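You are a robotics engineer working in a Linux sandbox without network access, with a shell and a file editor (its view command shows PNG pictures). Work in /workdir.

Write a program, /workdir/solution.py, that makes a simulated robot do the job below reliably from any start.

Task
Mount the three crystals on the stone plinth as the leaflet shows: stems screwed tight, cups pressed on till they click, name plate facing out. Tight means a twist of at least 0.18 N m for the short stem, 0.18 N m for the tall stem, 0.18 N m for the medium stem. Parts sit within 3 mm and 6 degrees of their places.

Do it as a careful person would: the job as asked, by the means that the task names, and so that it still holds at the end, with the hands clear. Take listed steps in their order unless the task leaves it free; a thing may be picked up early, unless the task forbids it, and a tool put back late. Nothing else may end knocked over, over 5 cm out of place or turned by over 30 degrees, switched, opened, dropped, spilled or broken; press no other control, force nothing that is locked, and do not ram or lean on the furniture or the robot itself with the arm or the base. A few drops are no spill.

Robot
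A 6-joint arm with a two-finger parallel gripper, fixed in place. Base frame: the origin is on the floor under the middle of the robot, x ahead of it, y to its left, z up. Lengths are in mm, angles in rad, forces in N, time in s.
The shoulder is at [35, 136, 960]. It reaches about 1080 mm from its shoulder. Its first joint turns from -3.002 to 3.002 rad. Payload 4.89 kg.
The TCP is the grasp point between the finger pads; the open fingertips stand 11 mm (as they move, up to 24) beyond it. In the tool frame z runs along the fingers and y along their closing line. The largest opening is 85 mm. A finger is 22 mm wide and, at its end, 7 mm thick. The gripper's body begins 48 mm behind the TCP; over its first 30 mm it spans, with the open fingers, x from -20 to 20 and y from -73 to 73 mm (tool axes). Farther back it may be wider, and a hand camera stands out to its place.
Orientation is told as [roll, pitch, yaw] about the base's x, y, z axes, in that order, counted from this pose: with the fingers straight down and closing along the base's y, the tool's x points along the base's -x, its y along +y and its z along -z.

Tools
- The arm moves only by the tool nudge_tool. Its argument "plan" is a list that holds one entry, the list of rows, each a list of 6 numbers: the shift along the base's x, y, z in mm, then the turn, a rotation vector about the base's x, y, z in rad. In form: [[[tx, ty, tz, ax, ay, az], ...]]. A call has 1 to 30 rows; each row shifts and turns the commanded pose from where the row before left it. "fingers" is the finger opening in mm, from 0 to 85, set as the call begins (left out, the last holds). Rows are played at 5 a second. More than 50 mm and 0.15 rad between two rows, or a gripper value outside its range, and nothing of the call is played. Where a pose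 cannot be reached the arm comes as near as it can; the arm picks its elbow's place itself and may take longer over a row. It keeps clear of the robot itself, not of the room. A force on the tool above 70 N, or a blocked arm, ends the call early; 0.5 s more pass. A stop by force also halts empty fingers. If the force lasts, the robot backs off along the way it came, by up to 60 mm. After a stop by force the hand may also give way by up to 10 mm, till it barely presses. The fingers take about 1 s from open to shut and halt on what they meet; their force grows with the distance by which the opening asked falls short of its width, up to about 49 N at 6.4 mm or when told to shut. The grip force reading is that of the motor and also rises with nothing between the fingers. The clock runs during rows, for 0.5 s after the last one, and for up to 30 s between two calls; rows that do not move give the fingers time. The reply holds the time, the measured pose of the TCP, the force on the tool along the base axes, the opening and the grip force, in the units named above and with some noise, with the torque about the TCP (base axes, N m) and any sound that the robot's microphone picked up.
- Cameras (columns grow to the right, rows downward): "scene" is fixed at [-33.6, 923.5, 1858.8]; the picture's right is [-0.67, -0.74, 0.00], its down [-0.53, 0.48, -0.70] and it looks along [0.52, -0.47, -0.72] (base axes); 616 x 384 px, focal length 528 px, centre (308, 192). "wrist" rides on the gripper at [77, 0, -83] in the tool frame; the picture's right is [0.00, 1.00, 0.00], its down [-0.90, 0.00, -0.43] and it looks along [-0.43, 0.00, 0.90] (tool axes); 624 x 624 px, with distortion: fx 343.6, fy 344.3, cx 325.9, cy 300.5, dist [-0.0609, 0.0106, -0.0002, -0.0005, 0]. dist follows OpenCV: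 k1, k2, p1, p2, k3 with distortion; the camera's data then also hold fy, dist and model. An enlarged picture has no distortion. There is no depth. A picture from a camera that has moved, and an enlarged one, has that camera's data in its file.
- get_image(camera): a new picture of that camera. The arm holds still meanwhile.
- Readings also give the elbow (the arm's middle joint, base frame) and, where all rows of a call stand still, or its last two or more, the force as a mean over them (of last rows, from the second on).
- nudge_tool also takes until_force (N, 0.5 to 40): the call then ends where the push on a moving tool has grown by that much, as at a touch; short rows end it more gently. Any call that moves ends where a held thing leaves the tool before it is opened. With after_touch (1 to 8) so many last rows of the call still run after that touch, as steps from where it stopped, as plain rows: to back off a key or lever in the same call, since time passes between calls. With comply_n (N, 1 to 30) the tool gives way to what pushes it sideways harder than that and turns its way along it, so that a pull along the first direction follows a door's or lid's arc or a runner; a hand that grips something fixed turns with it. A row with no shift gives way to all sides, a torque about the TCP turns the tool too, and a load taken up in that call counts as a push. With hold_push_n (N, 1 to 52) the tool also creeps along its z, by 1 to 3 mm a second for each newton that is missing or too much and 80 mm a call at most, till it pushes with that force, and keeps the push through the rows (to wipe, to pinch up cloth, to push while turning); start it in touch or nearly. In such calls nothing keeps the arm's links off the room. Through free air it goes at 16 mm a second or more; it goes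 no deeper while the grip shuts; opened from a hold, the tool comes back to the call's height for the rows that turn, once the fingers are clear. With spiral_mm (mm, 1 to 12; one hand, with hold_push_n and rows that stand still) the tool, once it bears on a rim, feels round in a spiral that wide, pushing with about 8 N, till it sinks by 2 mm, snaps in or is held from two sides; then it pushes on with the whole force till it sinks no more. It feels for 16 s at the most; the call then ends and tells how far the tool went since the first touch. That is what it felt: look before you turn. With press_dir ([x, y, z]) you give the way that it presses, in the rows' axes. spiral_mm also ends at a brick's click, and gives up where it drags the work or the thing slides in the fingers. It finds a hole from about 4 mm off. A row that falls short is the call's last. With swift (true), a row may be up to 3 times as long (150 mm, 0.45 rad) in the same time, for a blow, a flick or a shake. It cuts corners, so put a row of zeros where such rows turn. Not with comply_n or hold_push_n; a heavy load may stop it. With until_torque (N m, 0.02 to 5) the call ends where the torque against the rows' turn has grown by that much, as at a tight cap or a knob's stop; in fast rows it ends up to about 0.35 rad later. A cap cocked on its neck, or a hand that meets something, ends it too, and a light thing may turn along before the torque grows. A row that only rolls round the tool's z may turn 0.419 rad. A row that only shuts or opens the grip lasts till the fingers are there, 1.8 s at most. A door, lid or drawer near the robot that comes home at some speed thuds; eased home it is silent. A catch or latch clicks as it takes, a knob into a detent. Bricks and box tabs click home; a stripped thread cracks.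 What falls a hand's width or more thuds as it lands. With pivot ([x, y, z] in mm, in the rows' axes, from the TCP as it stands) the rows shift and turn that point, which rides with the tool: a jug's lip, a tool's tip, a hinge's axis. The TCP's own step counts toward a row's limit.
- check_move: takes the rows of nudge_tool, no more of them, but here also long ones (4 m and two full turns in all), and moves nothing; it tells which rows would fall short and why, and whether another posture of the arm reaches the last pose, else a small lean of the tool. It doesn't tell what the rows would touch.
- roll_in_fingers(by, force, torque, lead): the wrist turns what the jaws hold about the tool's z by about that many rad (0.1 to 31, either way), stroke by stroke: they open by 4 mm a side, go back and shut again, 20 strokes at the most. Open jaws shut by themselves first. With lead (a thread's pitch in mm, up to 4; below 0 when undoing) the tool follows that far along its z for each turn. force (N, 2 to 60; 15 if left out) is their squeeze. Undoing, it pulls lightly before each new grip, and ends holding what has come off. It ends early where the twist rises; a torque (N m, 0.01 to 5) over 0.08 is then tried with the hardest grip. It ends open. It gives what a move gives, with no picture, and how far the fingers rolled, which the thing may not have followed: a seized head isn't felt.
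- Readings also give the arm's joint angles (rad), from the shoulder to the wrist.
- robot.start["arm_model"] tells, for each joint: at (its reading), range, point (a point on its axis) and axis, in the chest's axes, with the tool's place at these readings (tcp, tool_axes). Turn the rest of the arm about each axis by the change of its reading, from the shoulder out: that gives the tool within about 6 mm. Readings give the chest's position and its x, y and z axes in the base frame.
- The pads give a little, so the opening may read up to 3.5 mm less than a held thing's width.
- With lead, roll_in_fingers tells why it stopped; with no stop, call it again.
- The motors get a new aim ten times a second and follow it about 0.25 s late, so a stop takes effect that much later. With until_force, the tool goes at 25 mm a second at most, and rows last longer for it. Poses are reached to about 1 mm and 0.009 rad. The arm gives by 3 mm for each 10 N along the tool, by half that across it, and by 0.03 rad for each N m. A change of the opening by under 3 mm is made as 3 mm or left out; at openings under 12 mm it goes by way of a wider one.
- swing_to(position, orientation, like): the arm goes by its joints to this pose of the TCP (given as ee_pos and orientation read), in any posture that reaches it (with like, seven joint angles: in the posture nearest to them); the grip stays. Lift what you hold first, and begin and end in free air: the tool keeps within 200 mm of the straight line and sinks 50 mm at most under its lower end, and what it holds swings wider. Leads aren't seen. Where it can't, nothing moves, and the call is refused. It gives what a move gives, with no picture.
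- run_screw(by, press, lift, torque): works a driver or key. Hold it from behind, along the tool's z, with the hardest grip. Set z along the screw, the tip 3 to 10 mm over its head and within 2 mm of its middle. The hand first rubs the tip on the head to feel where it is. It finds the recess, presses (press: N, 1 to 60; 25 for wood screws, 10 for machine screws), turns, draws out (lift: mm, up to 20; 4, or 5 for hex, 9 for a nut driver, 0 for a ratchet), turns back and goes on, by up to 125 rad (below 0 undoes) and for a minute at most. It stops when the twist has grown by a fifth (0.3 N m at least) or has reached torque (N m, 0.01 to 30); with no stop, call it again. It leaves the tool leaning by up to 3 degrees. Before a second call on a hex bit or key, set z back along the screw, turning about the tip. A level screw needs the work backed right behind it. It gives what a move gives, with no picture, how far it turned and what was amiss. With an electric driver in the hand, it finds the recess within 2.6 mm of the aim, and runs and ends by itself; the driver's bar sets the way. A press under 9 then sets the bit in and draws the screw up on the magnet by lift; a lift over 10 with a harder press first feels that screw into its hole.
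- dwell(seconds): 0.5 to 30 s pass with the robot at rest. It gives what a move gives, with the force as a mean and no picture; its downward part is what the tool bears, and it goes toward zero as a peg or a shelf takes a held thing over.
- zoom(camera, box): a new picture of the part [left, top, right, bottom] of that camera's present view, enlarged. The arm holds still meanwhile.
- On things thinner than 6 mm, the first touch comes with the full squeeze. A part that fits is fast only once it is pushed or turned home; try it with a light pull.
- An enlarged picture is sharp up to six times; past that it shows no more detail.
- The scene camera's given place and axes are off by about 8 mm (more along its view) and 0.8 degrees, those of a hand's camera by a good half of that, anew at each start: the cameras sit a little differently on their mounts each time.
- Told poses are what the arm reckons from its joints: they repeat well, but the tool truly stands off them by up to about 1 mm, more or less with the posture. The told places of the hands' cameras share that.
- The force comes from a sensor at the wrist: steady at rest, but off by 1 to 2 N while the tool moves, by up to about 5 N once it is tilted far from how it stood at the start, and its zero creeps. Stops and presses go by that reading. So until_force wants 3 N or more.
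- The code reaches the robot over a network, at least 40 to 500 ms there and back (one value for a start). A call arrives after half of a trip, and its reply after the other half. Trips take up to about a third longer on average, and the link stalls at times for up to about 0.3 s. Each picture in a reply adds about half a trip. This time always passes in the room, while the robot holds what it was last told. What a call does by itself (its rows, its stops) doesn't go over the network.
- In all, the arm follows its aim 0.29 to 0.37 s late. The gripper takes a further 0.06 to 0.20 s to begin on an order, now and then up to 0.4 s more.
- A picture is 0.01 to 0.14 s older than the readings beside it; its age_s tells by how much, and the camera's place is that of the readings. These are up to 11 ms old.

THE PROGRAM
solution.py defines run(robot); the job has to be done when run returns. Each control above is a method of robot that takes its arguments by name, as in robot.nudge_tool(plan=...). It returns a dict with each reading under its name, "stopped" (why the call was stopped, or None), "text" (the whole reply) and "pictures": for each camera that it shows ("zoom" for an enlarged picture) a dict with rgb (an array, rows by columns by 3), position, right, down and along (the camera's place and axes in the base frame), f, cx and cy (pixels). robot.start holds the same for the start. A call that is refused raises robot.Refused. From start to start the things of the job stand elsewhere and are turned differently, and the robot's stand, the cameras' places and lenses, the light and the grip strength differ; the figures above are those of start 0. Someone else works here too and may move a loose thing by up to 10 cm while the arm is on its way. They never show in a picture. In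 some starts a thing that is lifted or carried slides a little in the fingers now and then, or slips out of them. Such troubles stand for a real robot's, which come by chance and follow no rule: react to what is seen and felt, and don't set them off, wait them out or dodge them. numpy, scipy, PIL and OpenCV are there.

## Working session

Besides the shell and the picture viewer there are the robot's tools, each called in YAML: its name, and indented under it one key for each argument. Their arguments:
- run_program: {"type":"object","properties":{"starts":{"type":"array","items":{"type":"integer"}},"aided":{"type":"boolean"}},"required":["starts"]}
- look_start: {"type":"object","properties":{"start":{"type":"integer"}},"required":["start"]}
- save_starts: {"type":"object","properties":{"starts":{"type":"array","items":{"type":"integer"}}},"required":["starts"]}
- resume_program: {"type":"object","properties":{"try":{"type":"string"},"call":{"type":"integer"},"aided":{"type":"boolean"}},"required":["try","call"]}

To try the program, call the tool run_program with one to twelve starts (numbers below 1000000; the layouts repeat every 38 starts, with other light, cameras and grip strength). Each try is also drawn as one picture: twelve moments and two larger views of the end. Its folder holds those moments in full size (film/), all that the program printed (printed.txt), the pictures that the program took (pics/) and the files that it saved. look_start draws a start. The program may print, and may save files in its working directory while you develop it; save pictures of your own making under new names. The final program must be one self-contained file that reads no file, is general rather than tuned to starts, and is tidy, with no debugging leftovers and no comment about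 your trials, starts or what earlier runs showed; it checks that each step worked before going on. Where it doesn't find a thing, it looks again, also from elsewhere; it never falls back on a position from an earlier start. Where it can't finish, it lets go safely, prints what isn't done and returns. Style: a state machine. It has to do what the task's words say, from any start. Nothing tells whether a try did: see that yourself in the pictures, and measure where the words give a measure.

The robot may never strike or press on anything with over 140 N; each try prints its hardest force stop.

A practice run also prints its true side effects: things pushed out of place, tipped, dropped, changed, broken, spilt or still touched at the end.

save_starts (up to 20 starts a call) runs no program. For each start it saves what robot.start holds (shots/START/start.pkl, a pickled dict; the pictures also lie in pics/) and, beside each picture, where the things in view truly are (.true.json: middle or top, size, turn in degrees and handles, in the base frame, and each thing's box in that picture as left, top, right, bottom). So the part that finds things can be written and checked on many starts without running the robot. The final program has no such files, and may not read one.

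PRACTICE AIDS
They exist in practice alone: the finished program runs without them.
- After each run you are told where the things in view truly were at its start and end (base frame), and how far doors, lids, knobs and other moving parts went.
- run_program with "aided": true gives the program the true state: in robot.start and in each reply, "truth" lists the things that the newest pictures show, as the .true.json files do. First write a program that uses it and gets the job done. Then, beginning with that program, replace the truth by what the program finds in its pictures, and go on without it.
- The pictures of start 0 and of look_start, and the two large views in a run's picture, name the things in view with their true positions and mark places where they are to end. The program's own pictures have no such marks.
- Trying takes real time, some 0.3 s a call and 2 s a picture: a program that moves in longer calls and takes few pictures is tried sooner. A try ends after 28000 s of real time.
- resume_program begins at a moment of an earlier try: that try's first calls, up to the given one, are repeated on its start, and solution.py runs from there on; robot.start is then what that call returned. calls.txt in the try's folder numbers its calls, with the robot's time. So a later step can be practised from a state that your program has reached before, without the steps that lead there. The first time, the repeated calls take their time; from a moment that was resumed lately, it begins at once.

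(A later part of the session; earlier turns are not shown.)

```bash
cd /workdir && cat src/d_scene.py src/g_planner.py
```

```text
# ---------------------------------------------------------------- the bench and what is on it

def solid_distances(points, frames, solids):
    """Signed distance of each point to each solid; frames holds the axes of each solid."""
    q = np.abs((points - solids[:, None, :3]) @ frames).swapaxes(0, 1)
    is_round = solids[:, 6] > 0
    q[:, is_round, 0] = np.hypot(q[:, is_round, 0], q[:, is_round, 1])
    q[:, is_round, 1] = 0
    q -= solids[:, 3:6]
    return np.linalg.norm(np.maximum(q, 0), axis=2) + np.minimum(q.max(2), 0)


def distances_to(name, pose, points):
    return solid_distances(pose.local(points), np.eye(3), SHAPES[name].solids).min(1)


def shared(name, pose, other, there):
    """The share of the smaller of two things that lies inside the other."""
    if np.linalg.norm(pose.at(SHAPES[name].middle) - there.at(SHAPES[other].middle)) > SHAPES[name].size + SHAPES[other].size:
        return 0.0
    return max(np.mean(distances_to(other, there, pose.at(SHAPES[name].patch)) < 0.5),
               np.mean(distances_to(name, pose, there.at(SHAPES[other].patch)) < 0.5))


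def mosaic(views, points, kind):
    """Mean of a colour's map over the views at a grid of points, and how many views see each."""
    total, count = np.zeros((2, *points.shape[:-1]))
    for view in views:
        seen = view.sees(points)
        total += seen * view.colour(kind, points)
        count += seen
    return total / np.maximum(count, 1), count


def grid(frame, xs, ys):
    x, y = np.meshgrid(xs, ys, indexing="ij")
    return frame.at(np.stack([x, y, np.zeros(x.shape)], axis=2))


def upper_end(values):
    """Where values thin out most sharply, near their highest."""
    highest = np.percentile(values, 99.7)
    counts, borders = np.histogram(values, 34, (highest - 140, highest + 30))
    return borders[1 + np.argmin(np.diff(ndimage.gaussian_filter1d(counts.astype(float), 1.5, mode="nearest")))]


class Bench:
    """The bench top: a frame whose x leads away from the robot, and its bounds in that frame."""

    def __init__(self, frame, low, high):
        self.frame, self.low, self.high = frame, np.array(low), np.array(high)

    @classmethod
    def seen_in(cls, views, optics, near):
        """Learns the tint of the grey top and finds its sides."""
        steps = np.arange(-1300, 1300, 5.0)
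        frame = level_pose((near[0], near[1], BENCH_HEIGHT), 0)
        points = grid(frame, steps, steps)
        inner = points[180:-180, 180:-180]
        tones = np.vstack([sample(view.tones(), view.project(inner))[view.sees(inner)] for view in views])
        counts, borders = np.histogram(tones[:, 1], 45, (-0.45, 0.45))
        common = borders[np.argmax(ndimage.gaussian_filter1d(counts, 1.5))] + 0.01
        optics.tint = np.median(tones[np.abs(tones[:, 1] - common) < 0.06, 1:], axis=0)
        labels, _ = ndimage.label(ndimage.binary_opening(mosaic(views, points, "bench")[0] > 0.6, iterations=2))
        sizes = np.bincount(labels.ravel())[1:]
        if not len(sizes) or sizes.max() < 6000:
            raise Trouble("the bench is not in view")
        top = labels == 1 + sizes.argmax()
        rim = points[top & ~ndimage.binary_erosion(top)]

        def straightness(yaw):
            return np.square(np.unique(np.floor(rim @ heading(yaw) / 8), return_counts=True)[1]).sum()

        frame = level_pose(frame.p, max(yaw_of(near) + np.arange(-1.3, 1.3, 0.004), key=straightness))
        spread = frame.local(points[top]).T[:2]
        return cls(frame, [-upper_end(-values) - 12 for values in spread], [upper_end(values) + 12 for values in spread])

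    @property
    def level(self):
        return self.frame.p[2]

    def inset(self, points):
        """How far points lie inside the bench's sides."""
        q = self.frame.local(points)[..., :2]
        return np.minimum(q - self.low, self.high - q).min(-1)

    def solids(self, leeway=0.0):
        """The top, and walls taken to stand behind it and at its ends, leeway away."""
        (x, y), (hx, hy) = (self.high + self.low) / 2, (self.high - self.low) / 2
        walls = [box(100, 3000, -700, 2000, x + hx + leeway + 100, y)]
        walls += [box(3000, 100, -700, 2000, x, y + side * (hy + leeway + 100)) for side in (-1, 1)]
        return np.array([box(hx + 10, hy, -100, 0, x, y), *walls])


class Obstacles:
    """Solids in the base frame, from groups (pose, solids)."""

    def __init__(self, groups):
        self.frames = np.concatenate([np.tile(pose.R, (len(solids), 1, 1)) for pose, solids in groups])
        self.solids = np.vstack([np.column_stack([pose.at(solids[:, :3]), solids[:, 3:]]) for pose, solids in groups])

    def distances(self, points, enough):
        middle = points.mean(0, keepdims=True)
        spread = np.linalg.norm(points - middle, axis=1).max()
        near = solid_distances(middle, self.frames, self.solids)[0] < spread + enough
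        return solid_distances(points, self.frames[near], self.solids[near]).min(1, initial=enough)

    def gap(self, *bodies, enough=40.0):
        """The least gap to any of the bodies' balls."""
        for balls in bodies:
            enough = min(enough, np.min(self.distances(balls[:, :3], enough + balls[:, 3].max()) - balls[:, 3]))
        return enough

    def hide(self, points, eye):
        """Which points cannot be seen from the eye."""
        rays = points[:, None] + unit(eye - points)[:, None] * np.linspace(2.0, 8.0, 10)[:, None] ** 2
        return (self.distances(rays.reshape(-1, 3), 0.0) < -0.5).reshape(len(points), -1).any(1)


class Scene:
    """Where things are believed to be, and how far a body stays from them."""

    def __init__(self):
        self.bench = None
        self.poses = {}
        self.mounted = []
        self.clutter = np.zeros((0, 7))

    @property
    def due(self):
        """The next part in the leaflet's order."""
        return next((name for name in SEATS if name not in self.mounted), None)

    @contextlib.contextmanager
    def supposing(self, poses):
        """Lets things stand elsewhere for a while, to plan ahead."""
        real = self.poses
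        self.poses = real | poses
        try:
            yield
        finally:
            self.poses = real

    def seats(self, name):
        """The poses in which a part is rightly mounted."""
        count = {"name plate": 1, "step plate": 2}.get(name, 24)
        return [self.poses["plinth"] @ level_pose(SEATS[name], 2 * np.pi * k / count) for k in range(count)]

    def misfit(self, name, pose):
        """How far a part there is from its seat: sideways, upward and in angle."""
        there = self.poses["plinth"].inverse() @ pose
        x, y, z = there.p - SEATS[name]
        yaw = {"name plate": yaw_of(there.R[:, 0]), "step plate": wrapped(yaw_of(there.R[:, 0]), np.pi)}.get(name, 0.0)
        return np.hypot(x, y), z, np.hypot(angle_between(there.axis, Z), yaw)

    def move_plinth(self, pose, riders=()):
        """Notes where the plinth is; what is mounted on it has gone along."""
        change = pose @ self.poses["plinth"].inverse()
        for name in {"plinth", *self.mounted, *riders}:
            self.place(name, change @ self.poses[name])

    def mark(self, point):
        """Notes that something unnamed reaches up to this point."""
        x, y, z = self.bench.frame.local(point)
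        self.clutter = np.vstack([self.clutter, box(15, 15, 0, max(z, 5.0), x, y)])

    def place(self, name, pose):
        """Notes where a thing is; it is no longer part of the unnamed clutter."""
        self.poses[name] = pose
        if len(self.clutter):
            feet = self.bench.frame.at(self.clutter[:, :3] * [1, 1, 0])
            top = pose.at(skin_balls(SHAPES[name])[:, :3])[:, 2].max() - self.bench.level
            self.clutter = self.clutter[distances_to(name, pose, feet + 10 * Z)
                                        > np.where(2 * self.clutter[:, 2] > top + 45, 14, 34)]

    def sight(self, point, eye):
        """How freely the line of sight to a point passes the things round it, up to 15 mm."""
        along = point + np.arange(30, 200, 12.0)[:, None] * unit(eye - point)
        return min([15.0] + [distances_to(name, pose, along).min() for name, pose in self.poses.items()
                             if 12 < np.linalg.norm(pose.at(SHAPES[name].middle) - point) < SHAPES[name].size + 150])

    def ground(self, points, rim=0.0):
        """How high above the bench the top lies that is under points, or within rim of them."""
        heights = np.zeros(np.shape(points)[:-1])
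        for name in TOPS.keys() & self.poses.keys():
            over = np.all(np.abs(self.poses[name].local(points)[..., :2]) < SHAPES[name].solids[0, 3:5] + rim, axis=-1)
            heights = np.maximum(heights, over * TOPS[name])
        return heights

    def free_round(self, points, ignored, heights=(5, 22)):
        """How far the nearest thing is from each of some places, at these heights above the bench."""
        gaps = []
        for height in heights:
            there = points * [1, 1, 0] + (self.bench.level + height) * Z
            gaps += [distances_to(name, pose, there) for name, pose in self.poses.items() if name != ignored]
            gaps.append(solid_distances(self.bench.frame.local(there), np.eye(3), self.clutter).min(1, initial=999) - 15)
        return np.min(gaps, axis=0)

    def overlap(self, name, pose):
        """The largest share of a thing, were it there, that would lie inside another."""
        return max((shared(name, pose, other, there) for other, there in self.poses.items() if other != name), default=0)

    def could_rest(self, name, pose):
        """Whether a thing there would be over the bench, borne by something and sunk into nothing."""
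        gap = self.obstacles((name,)).gap(moved_balls(pose, skin_balls(SHAPES[name])))
        return -7 < gap < 3 and self.overlap(name, pose) < 0.12 and self.bench.inset(pose.at(SHAPES[name].middle)) > 0

    def obstacles(self, ignore=(), leeway=0.0):
        groups = [(pose, SHAPES[name].solids) for name, pose in self.poses.items() if name not in ignore]
        if self.bench:
            groups += [(self.bench.frame, self.bench.solids(leeway)), (self.bench.frame, self.clutter)]
        if "leaflet" not in self.poses:
            groups.append((Pose(), np.array([box(3000, 3000, 0, BENCH_HEIGHT + 280)])))
        return Obstacles(groups)

    def screens(self, *ignore):
        """The known things, which may hide one another from a camera."""
        return Obstacles([(self.bench.frame, self.clutter[:0])]
                         + [(pose, SHAPES[name].solids) for name, pose in self.poses.items() if name not in ignore])


# ---------------------------------------------------------------- choosing grips

APPROACH = 45.0  # the last stretch to a grip and the first one away from it run along the fingers
RELEASE = 10.0  # how much wider than a thing the fingers open to let go of it
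HOVER = 22.0  # how far above its place a held thing pauses

# Where the pads may bear on a round thing: heights from and to, width, first spin and spin step about its axis.
WAISTS = {
    "short stem": [(27, 38, 25, 0, 15), (0, 14, 29, 0, 15)],
    "tall stem": [(82, 93, 25, 0, 15), (0, 14, 29, 0, 15), (22, 76, 14, 0, 15)],
    "medium stem": [(52, 63, 25, 0, 15), (0, 14, 29, 0, 15), (22, 46, 14, 0, 15)],
    "claw cup": [(10, 22, 43, 0, 60), (31, 35, 55, 30, 60), (0, 9, 16, 0, 15)],
    "deep cup": [(10, 32, 32, 0, 15), (0, 9, 16, 0, 15)],
    "wide cup": [(10, 21, 44, 0, 15), (0, 9, 16, 0, 15)],
    "rose quartz ball": [(19, 29, 48, 0, 15)],
    "amethyst point": [(0, 58, 22.5, 0, 60), (0, 58, 25, 30, 60)],
    "selenite tower": [(1, 30, 38, 0, 15), (33, 47, 30.5, 0, 15)],
}

Grip = collections.namedtuple("Grip", "hand width slant merit")  # hand: the tool's pose in the thing's frame
Purpose = collections.namedtuple("Purpose", "goals cost final")  # goals, cost: of a grip; goals as (merit, pose) pairs
Move = collections.namedtuple("Move", "merit name grip opening goal final")


def waist_grips(name, low, high, width):
    """Grips across a waist with the fingers in the thing's x-z plane."""
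    tip, pads = fingertip(width), hand_balls(width + 4.8)
    generator = np.arange(low + 0.5, high)[:, None] * Z
    balance = SHAPES[name].patch[:, 2].mean()
    heights = np.linspace(low + 7, high - 7, round((high - low) / 11)) if high - low > 20 else [(low + high) / 2]
    for height, slant, depth, aside in itertools.product(heights, np.radians(np.arange(-135, 136, 7.5)),
                                                         (3, 6, 9, 13), (-4, 0, 4) if high > 9 else (-8, 0, 8)):
        R = turn(slant * Y) @ FINGERS_DOWN
        hand = Pose(height * Z - R @ [aside, 0, tip - depth], R)
        x, _, z = hand.local(generator).T
        contact = np.sum((np.abs(x) < 10.5) & (z < tip - 1) & (z > tip - 37))
        if contact >= min(6, high - low) and np.min(distances_to(name, Pose(), hand.at(pads[:, :3])) - pads[:, 3]) > -0.2:
            yield Grip(hand, width, abs(slant), 0.5 * min(contact, 14) + 2.2 * np.sqrt(depth) - 0.3 * abs(aside)
                       - 0.06 * abs(height - balance))


@functools.cache
def spins(first, step):
    return np.array([turn(angle * Z) for angle in np.radians(np.arange(first, 360, step))])


def end_grips(name):
    """Grips from end to end, for a thing that lies with its side against something."""
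    length = 34.0 if name == "claw cup" else SHAPES[name].height
    R = np.column_stack([Y, Z, X])
    return [Grip(Pose(length / 2 * Z - (fingertip(length) - depth) * X, R), length, np.pi / 2, depth / 2)
            for depth in (5, 9) if length < 80 and name != "rose quartz ball"]


def plate_grips(width, slants, places, heights):
    """Grips across a plate's y, with the fingers' lowest corner at one of these heights in its frame."""
    for slant, x, height in itertools.product(np.radians(slants), places, heights):
        R = turn(slant * Y) @ FINGERS_DOWN
        tip = np.array([x, 0, height + 11 * abs(np.sin(slant))])
        yield Grip(Pose(tip - fingertip(width) * R[:, 2], R), width, abs(slant),
                   12 - abs(x) * (0.05 + width / 200) - 4 * abs(np.sin(slant)) - (0.3 + width / 20) * (height - heights[0]))


def name_plate_grips():
    """Grips on the faces, from the top edge or from an end, and on the long edges for when it lies flat."""
    yield from plate_grips(3, np.arange(-30, 31, 3.75), range(-36, 37, 6), (12.5, 16, 20))
    for side in (-1, 1):
        yield from plate_grips(3, side * np.arange(37.5, 68, 7.5), side * np.arange(-10, 35, 11), (11,))
        for grip in plate_grips(3, side * np.arange(75, 136, 7.5), (side * 28,), (4,)):
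            yield grip._replace(merit=6.0)
    for grip in plate_grips(30, np.arange(-60, 61, 7.5), range(-24, 25, 12), (1.7, 3.0)):
        yield grip._replace(hand=LYING.inverse() @ grip.hand)
        yield grip._replace(hand=LYING.inverse() @ HALF_TURN @ grip.hand)


@functools.cache
def grips_on(name):
    """Pairs of a grip and the turns about the thing's axis that make more grips of it."""
    if name in WAISTS:
        kinds = [(waist_grips(name, low, high, width), first, step) for low, high, width, first, step in WAISTS[name]]
        return [(grip._replace(merit=grip.merit - first / 15), spins(first, step))
                for grips, first, step in kinds + [(end_grips(name), 0, 15)] for grip in grips]
    grips = plate_grips(44, np.arange(-30, 31, 7.5), range(-60, 61, 12), (-2, 1.7, 3.0))
    return [(grip, spins(0, 180)) for grip in (grips if name == "step plate" else name_plate_grips())]


def within(most, cost):
    """A grip's cost by its slant, up to the most that will do."""
    return lambda grip: cost(grip.slant) if grip.slant <= most else np.inf


def from_above(places, grip):
    return [(merit, place) for merit, place in places if (place @ grip.hand).axis[2] < 0]


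class Planner:
    """Chooses how to take a thing and where to put it: at its seat, or first somewhere handier."""

    def __init__(self, arm, scene):
        self.arm, self.scene = arm, scene
        self.tried = collections.defaultdict(list)  # tool poses already used, so that a grip that failed is varied

    def opening_for(self, tool, width, others, everything):
        """(room, opening) with which the fingers best get round a thing, or None."""
        arm = self.arm
        if arm.room(others, tool, width + 3.6, spare=0.8, enough=1) < 0:
            return None
        if arm.kinematics.easy_joints(tool.shifted(25 * Z), 0.5) is None:
            return None
        options = [(min(arm.room(others, tool, width + 2 * play, spare=0.8, enough=4), play - 1.2), width + 2 * play)
                   for play in (8, 5, 3, 1.8) if width + 2 * play <= 85]
        for room, opening in sorted(options, reverse=True):
            if room > 0 and all(arm.room(everything, tool.shifted(-back * tool.axis), opening, spare=0.6, enough=1) > 0
                                for back in (4, 10, 18, 30, APPROACH)):
                return room, opening
        return None

    def delivery(self, name, grip, spin, purpose, obstacles):
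        """The best (merit, goal) for a thing in this grip, taken with the wrist at spin; or None."""
        arm = self.arm
        options = []
        for merit, goal in purpose.goals(grip):
            q = arm.kinematics.easy_joints(goal @ grip.hand, 0.8)
            if q is not None:
                options.append((merit - 0.25 * q[5] ** 2 - 0.4 * abs(q[5] + spin), goal))
        best = None
        for merit, goal in sorted(options, key=lambda option: -option[0]):
            if best and merit < best[0]:
                break
            tool = (goal @ grip.hand).shifted(3.5 * Z)
            poses = [tool, tool.shifted(-APPROACH * tool.axis), tool.shifted(2 * HOVER * Z)]
            if purpose.final and name in STEMS:
                poses += [tool.turned(turn(a * Z), goal.p) for a in (-0.6, -0.3, 0.3, 0.6)]
            room = 8.0
            for pose in poses:
                if room > 0:
                    room = arm.room(obstacles, pose, min(grip.width + RELEASE, 85), spare=0.6, enough=room)
            if room > 0 and (best is None or merit + 1.5 * (room - 8) > best[0]):
                best = merit + 1.5 * (room - 8), goal
        return best

    def ranked_grips(self, name, pose, purpose):
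        """(highest merit to hope for, merit, grip) for the grips that come from above, the best first."""
        options = []
        for grip, turns in grips_on(name):
            if purpose.cost(grip) < np.inf:
                ups = pose.R[2] @ turns
                balls = moved_balls(grip.hand, hand_balls(grip.width + 3.6))
                lowest = np.min(ups @ balls[:, :3].T - balls[:, 3], axis=1) + pose.p[2] - self.scene.bench.level
                tilts = np.arccos(np.clip(-ups @ grip.hand.axis, -1, 1))
                merits = grip.merit - purpose.cost(grip) - 5 * tilts ** 2
                options += [(merits[k] + 5 * np.sqrt(min(lowest[k], 4)), merits[k], grip, turns, k)
                            for k in np.flatnonzero((tilts < 1.105) & (lowest > 0))]
        for hope, merit, grip, turns, k in sorted(options, key=lambda option: -option[0]):
            yield hope, merit, grip._replace(hand=Pose(R=turns[k]) @ grip.hand)

    def best(self, name, purpose, ignore=()):
        """The best move for a purpose, or None."""
        pose = self.scene.poses[name]
        everything, others = self.scene.obstacles(ignore), self.scene.obstacles((name, *ignore))
        best, delivered, hopeless = None, 0, collections.Counter()
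        for hope, merit, grip in self.ranked_grips(name, pose, purpose):
            if best and (hope < best.merit + 1 or delivered > 30):
                break
            tool = pose @ grip.hand
            kind = grip.width, *np.round(grip.hand.R[2], 2), round(grip.hand.p[2] / 8)
            fingers = hopeless[kind] < 3 and self.opening_for(tool, grip.width, others, everything)
            if not fingers:
                continue
            spin = self.arm.wrist(tool)[2]
            merit += 5 * np.sqrt(fingers[0]) - 0.25 * spin ** 2 - 4 * sum(
                np.linalg.norm(tool.at(60 * np.eye(3)) - old.at(60 * np.eye(3))) < 25 for old in self.tried[name])
            if best and merit < best.merit:
                continue
            found = self.delivery(name, grip, spin, purpose, others)
            delivered += bool(found)
            hopeless[kind] += not found and name in WAISTS
            if found and (best is None or merit + found[0] > best.merit):
                best = Move(merit + found[0], name, grip, fingers[1], found[1], purpose.final)
        return best

    def free_spots(self, name, shun):
        """(merit, point) for a few bare places on the bench, well away from its edge and easy to reach."""
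        scene, bench = self.scene, self.scene.bench
        points = grid(bench.frame, *(np.arange(a, b, 18.0) for a, b in zip(bench.low, bench.high))).reshape(-1, 3)
        stretch = np.linalg.norm((points - self.arm.kinematics.base)[:, :2], axis=1)
        way = sum(np.linalg.norm(points - pose.p, axis=1) for pose in (scene.poses[name], scene.seats(name)[0]))
        merits = -0.012 * way - 0.06 * np.maximum(stretch - 790, 0) + 0.06 * np.minimum(bench.inset(points), 170)
        free = scene.free_round(points, name) - SHAPES[name].radius
        merits += 0.25 * np.minimum(free, 40) + 0.05 * np.minimum(scene.free_round(points, name, (60, 100)), 120)
        fit_for_use = (bench.inset(points) > 60) & (stretch < 880) & (free > 12)
        if shun is not None:
            fit_for_use &= np.linalg.norm(points - shun, axis=1) > 170
        chosen = []
        for k in np.argsort(-merits):
            if len(chosen) < 8 and fit_for_use[k] and all(np.linalg.norm(points[k] - points[j]) > 55 for j in chosen):
                chosen.append(k)
        return [(merits[k] - merits[chosen[0]], points[k]) for k in chosen]

    def to_mount(self, name):
        seats = [(0, seat) for seat in self.scene.seats(name)]
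        return Purpose(lambda grip: seats, within(0.45 if name in STEMS + CUPS else 0.6, lambda slant: 25 * slant), True)

    def to_stand(self, name, shun=None):
        places = [(merit, level_pose(point, k * np.pi / 6)) for merit, point in self.free_spots(name, shun)
                  for k in range(12)]
        return Purpose(lambda grip: places, within(1.1, lambda slant: 5 * slant ** 2), False)

    def to_lay(self, name, shun=None):
        """Lying on its side, at places from which it can be stood up next."""
        shape, scene = SHAPES[name], self.scene
        lying = min(resting_attitudes(shape, [0], False), key=lambda attitude: abs(attitude.axis[2]))
        options = [(merit - 4 * abs(swing), level_pose(point, yaw_of(-point) - yaw_of(lying.axis) + swing) @ lying)
                   for merit, point in self.free_spots(name, shun) for swing in (0, -0.5, 0.5, -1.0, 1.0)]
        grips = self.ranked_grips(name, lying.shifted(scene.bench.level * Z), self.to_stand(name))
        grips = list(itertools.islice(grips, 0, 60, 3))
        others, spine = scene.obstacles((name,)), np.outer(np.linspace(0, shape.height, 4), Z)
        places = list(itertools.islice((
            (merit, place) for merit, place in sorted(options, key=lambda option: -option[0])
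            if scene.free_round(place.at(spine), name).min() > shape.radius + 14
            and all(any(self.opening_for((place @ grip.hand).shifted(by * place.axis * [1, 1, 0]), grip.width, others, others)
                        for _, _, grip in grips) for by in (-6, 6))), 12))
        rolls = [level_pose((0, 0, 0), k * np.pi / 12) for k in range(24)]

        def goals(grip):
            roll = min(rolls, key=lambda other: (lying @ other @ grip.hand).axis[2])
            return [(merit, place @ roll) for merit, place in places]

        return Purpose(goals, lambda grip: 5 * (grip.slant - np.pi / 2) ** 2, False)

    def to_end(self):
        """The name plate, stood on one end in its holder so that its faces come free; best where it can be righted next."""
        name, places = "name plate", []
        for place in ends_in(self.scene.poses["crystal board"] @ HOLDER, (-22, 22)):
            with self.scene.supposing({name: place}):
                places.append((0 if self.best(name, self.to_stand(name)) else -15, place))

        def cost(grip):
            tilt = np.arccos(abs(grip.hand.axis[0]))
            return 5 * tilt ** 2 if tilt < 1.1 else np.inf

        return Purpose(lambda grip: from_above(places, grip), cost, False)

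    def to_spread(self):
        """The name plate, flat on a free part of the bench and with one end toward the robot."""
        places = [(merit - 4 * abs(swing), level_pose(point, yaw_of(point) + swing) @ end @ LYING @ face)
                  for merit, point in self.free_spots("name plate", None) for swing in (0, -0.5, 0.5)
                  for end in (Pose(), HALF_TURN) for face in (Pose(), HALF_TURN)]
        return Purpose(lambda grip: from_above(places, grip), lambda grip: 0.0 if grip.width > 20 else np.inf, False)

    def purposes(self, name, mount, shun):
        """What may be done with a thing, the most useful first."""
        if mount:
            yield self.to_mount(name)
        if name != "step plate":
            yield self.to_stand(name, shun)
        if name in WAISTS:
            yield self.to_lay(name, shun)
        elif name == "name plate" and "crystal board" in self.scene.poses:
            yield self.to_end()
            yield self.to_spread()

    def plan(self, name, due=True, ignore=(), shun=None):
        """The next move for a thing that is due to be mounted, or else only to be put handier; or None."""
        pose = self.scene.poses[name]
        mount = due and (is_upright(pose) if name in WAISTS else pose.axis[2] > 0.5)
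        return next(filter(None, (self.best(name, purpose, ignore) for purpose in self.purposes(name, mount, shun))), None)

    def in_place(self, name):
        """A move that only takes hold of a stem or cup where it stands, to fasten it; or None."""
        here = [(0, self.scene.poses[name])]
        return self.best(name, self.to_mount(name)._replace(goals=lambda grip: here))

    def pressing(self, name):
        """A move that sets the fingertips on a cup: shut on its floor or, if it is too narrow, apart on its rim."""
        shape, others = SHAPES[name], self.scene.obstacles((name,))
        gap, height = (0.0, CUP_FLOOR) if shape.radius >= 20 else (2 * shape.radius - 9.5, shape.height)
        for slant in sorted(np.arange(-0.39, 0.4, 0.065), key=abs):
            R = turn(slant * Y) @ FINGERS_DOWN
            lowest = [np.clip(-140 * R[2, 0], -4, 4), 0, fingertip(gap)]
            grip = Grip(Pose(height * Z - R @ lowest, R), gap, abs(slant), 0)
            found = self.delivery(name, grip, self.arm.wrist()[2], self.to_mount(name), others)
            if found:
                return Move(found[0], name, grip, gap, found[1], True)
        return None

    def amend(self, move, mount):
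        """The move for the held thing as it now sits in the fingers, or None."""
        arm = self.arm
        grip = move.grip._replace(hand=arm.in_hand.inverse(), width=round(arm.gap))
        for purpose in self.purposes(move.name, mount, None):
            found = self.delivery(move.name, grip, arm.wrist()[2], purpose, self.scene.obstacles((move.name,)))
            if found:
                return move._replace(grip=grip, goal=found[1], final=purpose.final)
        return None

    def shut_in_later(self, name):
        """Whether a thing could not be taken any more once the parts before it are mounted."""
        before = itertools.takewhile(lambda other: other != name, SEATS)
        with self.scene.supposing({other: self.scene.seats(other)[0] for other in before}):
            return self.plan(name) is None

    def blocker(self, name):
        """A loose part that is in the way of taking a thing and can itself be moved, or None."""
        scene = self.scene
        point = scene.poses[name].at(SHAPES[name].middle)
        near = sorted(WAISTS.keys() & scene.poses.keys() - {name, *scene.mounted},
                      key=lambda other: distances_to(other, scene.poses[other], point[None])[0])[:4]
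        for count in range(1, len(near) + 1):
            if self.plan(name, ignore=near[:count]):
                return next((other for other in near[count - 1::-1] if self.plan(other, False, shun=point)), None)
        return None
```

```bash
cd /workdir && cat src/h_fitter.py src/i_job.py
```

```text
# ---------------------------------------------------------------- handling the parts

# How far above its seat a part first meets what takes it, and below which it has found its way in.
ENTRY = {"step plate": 15.0, "name plate": 10.0, "rose quartz ball": 8.0, "amethyst point": 18.0, "selenite tower": 7.0}
ENTRY |= dict.fromkeys(STEMS, 10.0) | dict.fromkeys(CUPS, PIN_LENGTH)
INSIDE = {"step plate": 4.5, "name plate": 6.5, "rose quartz ball": 4.0, "amethyst point": 4.5, "selenite tower": 3.5}
INSIDE |= dict.fromkeys(STEMS, 7.5) | dict.fromkeys(CUPS, 3.5)
LEAD, STROKE = 1.25, 2.1  # the studs' pitch, and how far the hand turns a stem in one go
FIRM = 50.0  # more than any push fit needs
TIGHT = 0.32  # N m: the 0.18 asked for, with a margin for the sensor's noise


def clicked(heard):
    return "snap" in heard or "click" in heard


def centred(name, in_hand):
    """A thing's pose in the tool frame once the fingers have squared it and pushed it to their middle."""
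    pinch = in_hand.local(15 * Z)
    if name in WAISTS and abs(in_hand.axis[1]) > 0.7:
        about, swing = in_hand.at(SHAPES[name].middle), turn_onto(in_hand.axis, in_hand.axis * Y)
    elif name in WAISTS:
        about, swing = in_hand.at(pinch * Z), turn_onto(in_hand.axis, in_hand.axis * [1, 0, 1])
    else:
        k = np.argmax(np.abs(in_hand.R[1]))
        pinch[k] = SHAPES[name].solids[0, k]
        about, swing = in_hand.at(pinch), turn_onto(in_hand.R[:, k], in_hand.R[:, k] * Y)
    return in_hand.turned(swing, about).shifted(-about * Y)


class Fitter:
    """Takes things, sets them down and fits them."""

    def __init__(self, arm, scene):
        self.arm, self.scene = arm, scene
        self.pictured = None  # the held thing's pose in the tool frame, as the camera shows it
        self.clarity = 0.0  # its likeness when the fingers had just shut

    @property
    def edge_on(self):
        """Whether a plate is held by its faces. The camera sees only its rim then, which does not show a slide."""
        return self.arm.gap < 6

    def take(self, move):
        """Goes to a thing, sees that it is still there and shuts the fingers on it."""
        arm, name = self.arm, move.name
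        shape, pose = SHAPES[name], self.scene.poses[name]
        tool = pose @ move.grip.hand
        ready = tool.shifted(-APPROACH * tool.axis)
        arm.travel(ready, move.opening)
        view = arm.close_up(pose.at(shape.middle), shape.size + 20)
        view.screens = self.scene.screens(name)
        seen = fit(shape, pose, [view], LEVEL)
        shift = np.linalg.norm(seen.at(shape.middle) - pose.at(shape.middle))
        print("LAST LOOK", name, round(shift, 1), round(likeness(shape, seen, [view], least=0.3), 2), dev_err(name, pose))  # DEV
        if shift > 3 or likeness(shape, seen, [view], least=0.3) < POSSIBLE:
            raise Trouble(f"the {name} is no longer where it was")
        arm.settle(ready)
        arm.straight(tool, stride=5.0, until_force=9.0)
        if (tool.p - arm.tool.p) @ tool.axis > 2.5:
            arm.straight(ready)
            raise Trouble(f"the fingers met something on their way to the {name}")
        if isinstance(shape, Flat) and move.grip.width > 20:
            self.reach_under(shape, pose, move.grip.width)
        arm.fingers(0)
        arm.fingers(0)
        if not -4.5 < arm.gap - move.grip.width < 3.5 or arm.gap < EMPTY:
            self.let_go(max(move.opening, arm.gap + 4))
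            raise Trouble(f"the fingers did not close on the {name}")
        arm.held, arm.in_hand, arm.heard = name, centred(name, arm.tool.inverse() @ pose), ""
        self.clarity, self.pictured = self.picture_hold(arm.in_hand, 10)
        if self.clarity > SURE and apart(shape, self.pictured, arm.in_hand) > 3:
            arm.in_hand = centred(name, self.pictured)

    def reach_under(self, shape, pose, width):
        """Sinks the fingertips past a thin plate's underside, or till they all but touch what it lies on."""
        arm, centre, halves = self.arm, shape.solids[0, :3], shape.solids[0, 3:6]
        normal = pose.R[:, halves.argmin()] * np.sign(pose.R[2, halves.argmin()])
        corners = arm.tool.at([(x, 0, fingertip(width)) for x in (-11, 11)])
        short = np.min((corners - pose.at(centre)) @ normal) + halves.min()
        if short > 0:
            loose, growth = arm.force, fingertip(width) - fingertip(arm.gap)
            arm.straight(arm.aim.shifted(-(short + growth + 2.5) * normal), stride=0.8, until_force=3.0)
            for _ in range(4):
                arm.play([], rest=2)
                push = (arm.force - loose) @ normal
                print("UNDER", round(short, 1), round(push, 1), arm.tool.p.round(1))  # DEV
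                if push < 2:
                    break
                arm.play([arm.aim.shifted(0.3 * push * normal)])
            arm.play([arm.aim.shifted(0.6 * growth * abs(normal @ arm.tool.axis) * normal)])

    def picture_hold(self, guess, reach):
        """Likeness and pose in the tool frame of the held thing, which may have slid up to reach from the guess."""
        arm = self.arm
        if self.edge_on:
            return 0.0, guess
        shape, pose = SHAPES[arm.held], arm.tool @ guess
        views = [arm.close_up(pose.at(shape.middle), shape.size + reach + 5)]
        views[0].screens = self.scene.screens(arm.held)
        pinch, closing = arm.tool.at(15 * Z), arm.tool.R[:, 1]
        down = unit(closing[2] * closing - Z)
        swivel = 0.0 if isinstance(shape, Ball) else min(0.2, 8 / shape.size)

        def fitted(start, give, spreads):
            seen = fit(shape, start, views, give * np.array([3, 1, 5, 0, swivel, 0]), spreads, arm.tool.R)
            return likeness(shape, seen, views, 0.5, 0.3), seen

        stayed = fitted(pose, 0.12, (1.2, 0.8, 0.5, 0.3))
        swings = np.unique(swivel * np.arange(-reach // 5, reach // 5 + 1))
        slid = max((fitted(pose.turned(turn(swing * closing), pinch).shifted(drop * down), 1.0, (2.5, 1.5, 0.9, 0.5, 0.3))
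                    for drop in range(-5, reach + 1, 5) for swing in swings),
                   key=lambda entry: entry[0] - 0.004 * apart(shape, entry[1], pose))
        score, seen = stayed if stayed[0] > 0.75 * slid[0] else slid
        print("HOLD", arm.held, "stay", round(stayed[0], 2), round(apart(shape, stayed[1], pose), 1), "slid", round(slid[0], 2), round(apart(shape, slid[1], pose), 1), "held:", dev_err(arm.held, arm.tool @ arm.in_hand), "seen:", dev_err(arm.held, seen))  # DEV
        return score, arm.tool.inverse() @ seen

    def check_hold(self):
        """Follows the held thing if it has slid in the fingers; tells how far that was, or inf if it is not made out."""
        arm = self.arm
        score, seen = self.picture_hold(self.pictured, 10)
        if score < 0.7 * self.clarity:
            score, seen = self.picture_hold(self.pictured, 35)
        if score < 0.5 * self.clarity:
            return np.inf
        slid = apart(SHAPES[arm.held], seen, self.pictured)
        if slid > 1.2:
            arm.in_hand = centred(arm.held, seen @ self.pictured.inverse() @ arm.in_hand)
            self.pictured = seen
        return slid

    def lift(self):
        arm = self.arm
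        rest = arm.aim
        if arm.straight(rest.shifted(24 * Z), stride=5.0, until_force=16.0):
            arm.straight(rest)
            name = arm.held
            self.let_go(arm.gap + 6)
            raise Trouble(f"the {name} is held down")

    def let_go(self, opening):
        """Opens the fingers and draws them off what they held."""
        arm = self.arm
        if arm.held:
            self.scene.place(arm.held, arm.tool @ arm.in_hand)
        arm.held = None
        arm.fingers(opening)
        arm.straight(arm.aim.shifted(-APPROACH * arm.aim.axis), stride=9.0)

    def hover(self, goal, height):
        """Brings the held thing exactly above the goal, from nearby."""
        arm = self.arm
        over = (goal @ arm.in_hand.inverse()).shifted(height * Z)
        arm.straight(over, stride=5.0, swing=0.05, rest=1)
        arm.settle(over, arm.in_hand.p)

    def above(self, goal):
        return (self.arm.tool @ self.arm.in_hand).p[2] - goal.p[2]

    def lower(self, goal, force=4.0):
        """Lowers the held thing till it bears on something; tells how far above the goal that is."""
        arm = self.arm
        arm.straight(arm.aim.shifted(-(self.above(goal) + 6) * Z), stride=1.5, until_force=force)
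        print("LOWERED", arm.held, round(self.above(goal), 1))  # DEV
        return self.above(goal)

    def feel_in(self, push):
        """Feels round for the way in and pushes the held thing down it."""
        self.arm.play([], 10, hold_push_n=push, spiral_mm=3.5, press_dir=[0, 0, -1])

    def slot_in(self, goal):
        """Lowers an end of the held name plate into its holder; where it lands on the rim, tries to either side."""
        for aside in (0, 1.2, -1.2, 2.4, -2.4, 3.6, -3.6):
            there = goal.shifted(aside * goal.R[:, 1])
            self.hover(there, ENTRY["name plate"] + 4)
            if self.lower(there, 6.0) < 4:
                return
        raise Trouble("the name plate did not go in")

    def insert(self, goal):
        """Lowers the held part onto or into what takes it."""
        name = self.arm.held
        self.hover(goal, ENTRY[name] + 5)
        left = self.lower(goal, 4.0 if name in WAISTS else 6.0)
        if left < -3.5:
            raise Trouble(f"nothing took the {name}")
        if left > INSIDE[name] and name != "rose quartz ball":
            self.feel_in(8.0)
            print("FELT", name, round(self.above(goal), 1))  # DEV
            if self.above(goal) > INSIDE[name]:
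                raise Trouble(f"the {name} did not go in")

    def push_home(self, most):
        """Pushes down in small steps, and eases off again. Tells whether it clicked or the force rose to most."""
        arm = self.arm
        top, loose, home = arm.tool.p[2], arm.force[2], False
        for _ in range(16):
            home = clicked(arm.heard) or arm.force[2] - loose > most
            print("PUSH", round(top - arm.tool.p[2], 1), round(arm.force[2] - loose, 1), arm.heard)  # DEV
            if home or top - arm.tool.p[2] > 5:
                break
            arm.play([arm.aim.shifted(-1.5 * Z)], rest=2)
        arm.play([arm.aim.shifted((arm.tool.p - arm.aim.p) * Z)])
        return home

    def press(self):
        """Presses the held cup onto its pin and lets go. Tells whether it went home before it slid in the grip."""
        arm, name = self.arm, self.arm.held
        home = self.push_home(FIRM)
        self.let_go(arm.gap + 16)
        cup = self.scene.poses[name]
        self.scene.place(name, Pose(self.scene.seats(name)[0].p, turn_onto(cup.axis, Z) @ cup.R))
        return home

    def press_with_tips(self, move):
        """Presses a cup that sits on its pin with the fingertips. Tells whether it went home."""
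        arm, tool = self.arm, move.goal @ move.grip.hand
        over = tool.shifted(2 * HOVER * Z)
        arm.travel(over, move.opening)
        arm.settle(over)
        arm.heard = ""
        arm.straight(arm.aim.shifted(-(2 * HOVER + 5) * Z), stride=2.0, until_force=5.0)
        print("TIPS", (arm.tool.p - tool.p).round(1))  # DEV
        home = -2.5 < arm.tool.p[2] - tool.p[2] < 8 and self.push_home(FIRM)
        arm.straight(over, stride=9.0)
        return home

    def free_swing(self, centre, sense):
        """How far the hand can turn one way round the stem that it holds."""
        arm = self.arm
        obstacles = self.scene.obstacles((arm.held,))
        for angle in np.arange(0.1, STROKE + 0.35, 0.1):
            pose = arm.aim.turned(turn(sense * angle * Z), centre)
            if min(arm.room(obstacles, pose.shifted(-sunk * Z), arm.gap + RELEASE, spare=0.4) for sunk in (0, 5)) < 0:
                break
        return angle - 0.1

    def twist(self, centre):
        """The torque on the hand about an upright axis, in N m."""
        arm = self.arm
        return (arm.moment + np.cross(arm.tool.p - centre, arm.force) / 1000)[2]

    def tighten(self, centre, slack):
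        """With the hardest grip, turns on in small steps. Tells whether the twist rose to tight."""
        arm = self.arm
        arm.fingers(0)
        for _ in range(14):
            arm.play([arm.aim.turned(turn(-0.015 * Z), centre)], rest=2)
            if self.twist(centre) - slack >= TIGHT:
                print("TIGHT", round(self.twist(centre) - slack, 2))  # DEV
                return True
        return False

    def screw(self):
        """Turns the held stem down its stud, stroke by stroke, and lets go. Tells whether it came tight."""
        arm = self.arm
        name, home, width, stem = arm.held, arm.aim, arm.gap, arm.tool @ arm.in_hand
        ahead = self.free_swing(stem.p, -1) - 0.2
        behind = min(self.free_swing(stem.p, 1), STROKE - ahead)
        if ahead + behind < 0.3:
            raise Trouble(f"there is no room to turn the {name}")
        seat = self.scene.seats(name)[0]
        travel = np.clip(self.above(seat), 0, 5)
        self.scene.place(name, seat)
        arm.held = None
        first, turned, drift, slack, tight = 0.0, 0.0, np.zeros(3), self.twist(stem.p), False

        def at(angle, total):
            return home.turned(turn(-angle * Z), stem.p).shifted(drift - min(LEAD * total / (2 * np.pi), travel) * Z)

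        while turned <= 50 and not tight:
            loose = arm.force
            arm.fingers(width - 2)
            closing = arm.tool.R[:, 1] * [1, 1, 0]
            drift += 0.1 * np.clip((arm.force - loose) @ closing, -8, 8) * closing
            angles = np.linspace(first, ahead, int(abs(ahead - first) / 0.075) + 2)[1:]
            stopped = arm.play([at(a, turned + a - first) for a in angles], until_torque=0.09)
            last = -turn_vector(arm.tool.R @ home.R.T)[2]
            turned += max(last - first, 0.2)
            tight = bool(stopped or self.twist(stem.p) - slack > 0.12) and self.tighten(stem.p + drift, slack)
            arm.fingers(width + RELEASE)
            first, last = 0.0 if tight or turned > 50 else -behind, -turn_vector(arm.aim.R @ home.R.T)[2]
            arm.play([at(a, turned) for a in np.linspace(last, first, int(abs(last - first) / 0.28) + 2)[1:]], 2, swift=True)
            slack = self.twist(stem.p)
        print("SCREWED", name, tight, round(turned, 1), round(ahead, 1), round(behind, 1), drift.round(1))  # DEV
        self.let_go(width + RELEASE)
        return tight


# ---------------------------------------------------------------- the job

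class Job:
    """The state machine. Each state is a method that does one step, checks it and returns the next state."""

    PATIENCE = 20  # setbacks and extra moves allowed for one part

    def __init__(self, robot):
        self.scene = Scene()
        self.arm = Arm(robot, self.scene)
        self.surveyor = Surveyor(self.arm, self.scene)
        self.planner = Planner(self.arm, self.scene)
        self.fitter = Fitter(self.arm, self.scene)
        self.surveyed = False
        self.plinth_fresh = False  # whether the plinth was measured anew for the due part
        self.errands = []  # (part, place to keep it away from) for parts to be moved before their turn
        self.fastened = set()  # stems that came tight and cups that clicked
        self.name = self.move = self.trouble = None
        self.setbacks = 0  # with the due part
        self.stumbles = 0  # setbacks since it was last taken
        self.misses = 0  # tries at its seat that failed since the plinth was measured

    def work(self):
        state = self.survey
        state = dev_first(self, state)  # DEV
        while state:
            try:
                dev_state(self, state)  # DEV
                state = state()
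            except Trouble as trouble:
                print(f"Setback: {trouble}.")
                self.trouble = trouble
                self.setbacks += 1
                state = self.recover if self.setbacks <= self.PATIENCE else self.give_up

    @property
    def twist(self):
        """Makes each new look after a setback come from elsewhere."""
        return (0.0, 0.6, -0.6)[self.setbacks % 3]

    def survey(self):
        self.surveyor.overview(self.twist / 2)
        self.surveyor.measure_plinth()
        self.surveyed = True
        return self.search

    def search(self):
        if self.name in self.scene.poses and self.name not in self.scene.mounted:
            self.surveyor.doubt(self.name)
        self.surveyor.search(getattr(self.trouble, "near", None), self.twist)
        self.errands = [(name, None) for name in WAISTS if name in self.scene.poses and name != self.scene.due
                        and name not in self.scene.mounted and self.planner.shut_in_later(name)]
        return self.locate

    def locate(self):
        if not self.scene.due:
            return self.review
        self.name = self.errands[0][0] if self.errands else self.scene.due
        if self.errands and self.name not in self.scene.poses:
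            self.errands.pop(0)
            return self.locate
        self.scene.place(self.name, self.surveyor.inspect(self.name, self.twist))
        return self.plan_errand if self.errands else self.decide

    def plan_errand(self):
        self.move = self.planner.plan(self.name, False, shun=self.errands[0][1])
        if not self.move:
            self.errands.pop(0)
        return self.grasp if self.move else self.locate

    def seated(self, name):
        aside, up, angle = self.scene.misfit(name, self.scene.poses[name])
        print("MISFIT", name, round(aside, 1), round(up, 1), round(angle, 3))  # DEV
        return np.hypot(aside, up) < 2.8 and angle < 0.1

    def started(self, name):
        """Whether a stem or cup is on its stud or pin, from which it must not be pulled."""
        aside, up, angle = self.scene.misfit(name, self.scene.poses[name])
        return name in STEMS + CUPS and aside < 3.5 and up < 7.5 and angle < 0.15

    def decide(self):
        """Ticks the due part off if it is seen to be mounted; otherwise plans its next move."""
        scene, name = self.scene, self.name
        if not self.seated(name) and (self.misses or scene.misfit(name, scene.poses[name])[0] < 15):
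            self.surveyor.remeasure_plinth(self.twist)
            self.plinth_fresh, self.misses = True, 0
        if self.seated(name) and (name in self.fastened or name not in STEMS + CUPS):
            print(f"Mounted: {name}.")
            scene.mounted.append(name)
            self.plinth_fresh, self.setbacks, self.misses = False, 0, 0
            return self.locate
        self.fastened.discard(name)
        if name in CUPS and self.started(name):
            return self.press
        self.move = self.planner.in_place(name) if self.started(name) else self.planner.plan(name)
        return self.grasp if self.move else self.make_room

    def make_room(self):
        blocker = self.planner.blocker(self.name)
        if not blocker:
            raise Lost(f"there is no way to take the {self.name}", self.scene.poses[self.name].p)
        self.errands.append((blocker, self.scene.poses[self.name].p))
        raise Trouble(f"the {blocker} is in the way of the {self.name}")

    def grasp(self):
        move, self.stumbles = self.move, 0
        print("MOVE", move.name, move.final, "w", move.grip.width, "slant", round(np.degrees(move.grip.slant)), "open", move.opening, "merit", round(move.merit, 1), move.goal.p.round(0), round(move.goal.axis[2], 2))  # DEV
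        self.planner.tried[move.name].append(self.scene.poses[move.name] @ move.grip.hand)
        self.fitter.take(move)
        if move.final and self.started(move.name):
            return self.fasten
        self.fitter.lift()
        return self.carry

    def redirect(self, mount):
        """Chooses a goal for the held part as it now sits in the fingers."""
        slid = apart(SHAPES[self.name], self.arm.in_hand, self.move.grip.hand.inverse())
        move = self.planner.amend(self.move, mount and self.move.final and (slid < 6 or self.name not in STEMS + CUPS))
        self.move = move or self.move
        return self.carry if move else self.put_back

    def carry(self):
        """Takes the held part to above its goal and sees that it has not slid in the fingers."""
        arm, name, move = self.arm, self.name, self.move
        if apart(SHAPES[name], arm.in_hand, move.grip.hand.inverse()) > 3:
            return self.redirect(True)
        height = HOVER + ENTRY[name] * (move.final or name == "name plate")
        arm.travel((move.goal @ arm.in_hand.inverse()).shifted(height * Z))
        if self.fitter.check_hold() > 3:
            raise Trouble(f"the {name} slid in the fingers")
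        return self.insert if move.final else self.set_down

    def set_down(self):
        goal = self.move.goal
        if self.name == "name plate" and abs(goal.R[2, 0]) > 0.9:
            self.fitter.slot_in(goal)
        else:
            self.fitter.hover(goal, 10.0)
            left = self.fitter.lower(goal.shifted(-4 * Z)) - 4
            if left > (8 if self.fitter.edge_on else 4) and self.fitter.check_hold() < 3:
                self.scene.mark(goal.p + left * Z)
                raise Trouble(f"something is under the {self.name}")
        self.fitter.let_go(self.arm.gap + RELEASE + 3)
        if self.errands:
            self.errands.pop(0)
        else:
            self.setbacks += 1
        return self.locate if self.setbacks <= self.PATIENCE else self.give_up

    def put_back(self):
        """Returns the held part to where it was taken from."""
        arm, place = self.arm, self.scene.poses[self.arm.held]
        arm.travel((place @ arm.in_hand.inverse()).shifted(HOVER * Z))
        self.fitter.lower(place)
        self.fitter.let_go(arm.gap + 6)
        raise Trouble(f"the {self.name} had to be put back")

    def shed(self):
        """Lays the held part down by touch alone: at a free place or, failing that, right below."""
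        arm, name = self.arm, self.arm.held
        for _, point in self.planner.free_spots(name, None):
            with contextlib.suppress(Trouble):
                arm.travel(arm.kinematics.posed(point + (2 * SHAPES[name].size + 40) * Z, arm.wrist()))
                break
        if arm.held:
            arm.straight(arm.aim.shifted((self.scene.bench.level - arm.aim.p[2]) * Z), stride=3.0, until_force=4.0)
            self.fitter.let_go(arm.gap + RELEASE + 3)
        raise Lost(f"the {name} had to be laid down", arm.tool.p)

    def insert(self):
        """Sees that the plinth is where it was, and lowers the held part to its seat."""
        self.misses += 1
        if not self.plinth_fresh and not self.surveyor.plinth_in_place():
            raise Trouble("the plinth is not where it was")
        self.fitter.insert(self.move.goal)
        self.misses = 0
        return self.fasten if self.name in STEMS + CUPS else self.release

    def fasten(self):
        home = self.fitter.screw() if self.name in STEMS else self.fitter.press()
        home = home and not (globals().get("DEV_TIPS") and self.name in CUPS)  # DEV
        if not home:
            raise Trouble(f"the {self.name} is not fast yet")
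        self.fastened.add(self.name)
        return self.locate

    def press(self):
        move = self.planner.pressing(self.name)
        if not (move and self.fitter.press_with_tips(move)):
            raise Trouble(f"the {self.name} could not be pressed home")
        self.fastened.add(self.name)
        return self.locate

    def release(self):
        self.fitter.let_go(self.arm.gap + RELEASE)
        self.scene.place(self.name, self.move.goal)
        self.setbacks += 1
        return self.locate if self.setbacks <= self.PATIENCE + 1 else self.give_up

    def review(self):
        """Looks once more at the crystals, which only rest in their cups."""
        for name in CRYSTALS:
            self.scene.mounted.remove(name)
            self.scene.place(name, self.surveyor.inspect(name, self.twist))
            if not self.seated(name):
                raise Trouble(f"the {name} has shifted")
            self.scene.mounted.append(name)
        return self.withdraw

    def recover(self):
        """Gets clear after a setback. A held part that missed its seat is set down, to be measured anew."""
        arm = self.arm
        arm.back_off()
        if not self.surveyed:
            return self.survey
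        if not arm.held:
            return self.search if isinstance(self.trouble, Lost) else self.locate
        self.stumbles += 1
        if self.stumbles > 4 or self.fitter.check_hold() == np.inf:
            return self.shed
        return self.redirect(not self.misses)

    def give_up(self):
        """Lets go of what is held, as gently as it can."""
        with contextlib.suppress(Trouble):
            self.arm.back_off()
            if self.arm.held:
                self.shed()
        with contextlib.suppress(Trouble):
            if self.arm.held:
                self.fitter.let_go(self.arm.gap + RELEASE)
        return self.withdraw

    def withdraw(self):
        with contextlib.suppress(Trouble):
            self.arm.travel(self.arm.home)
        undone = [name for name in SEATS if name not in self.scene.mounted]
        print(f"Not done: {', '.join(undone)}." if undone else "The crystal stand is complete.")


def run(robot):
    robot = Spy(robot)  # DEV
    Job(robot).work()
```

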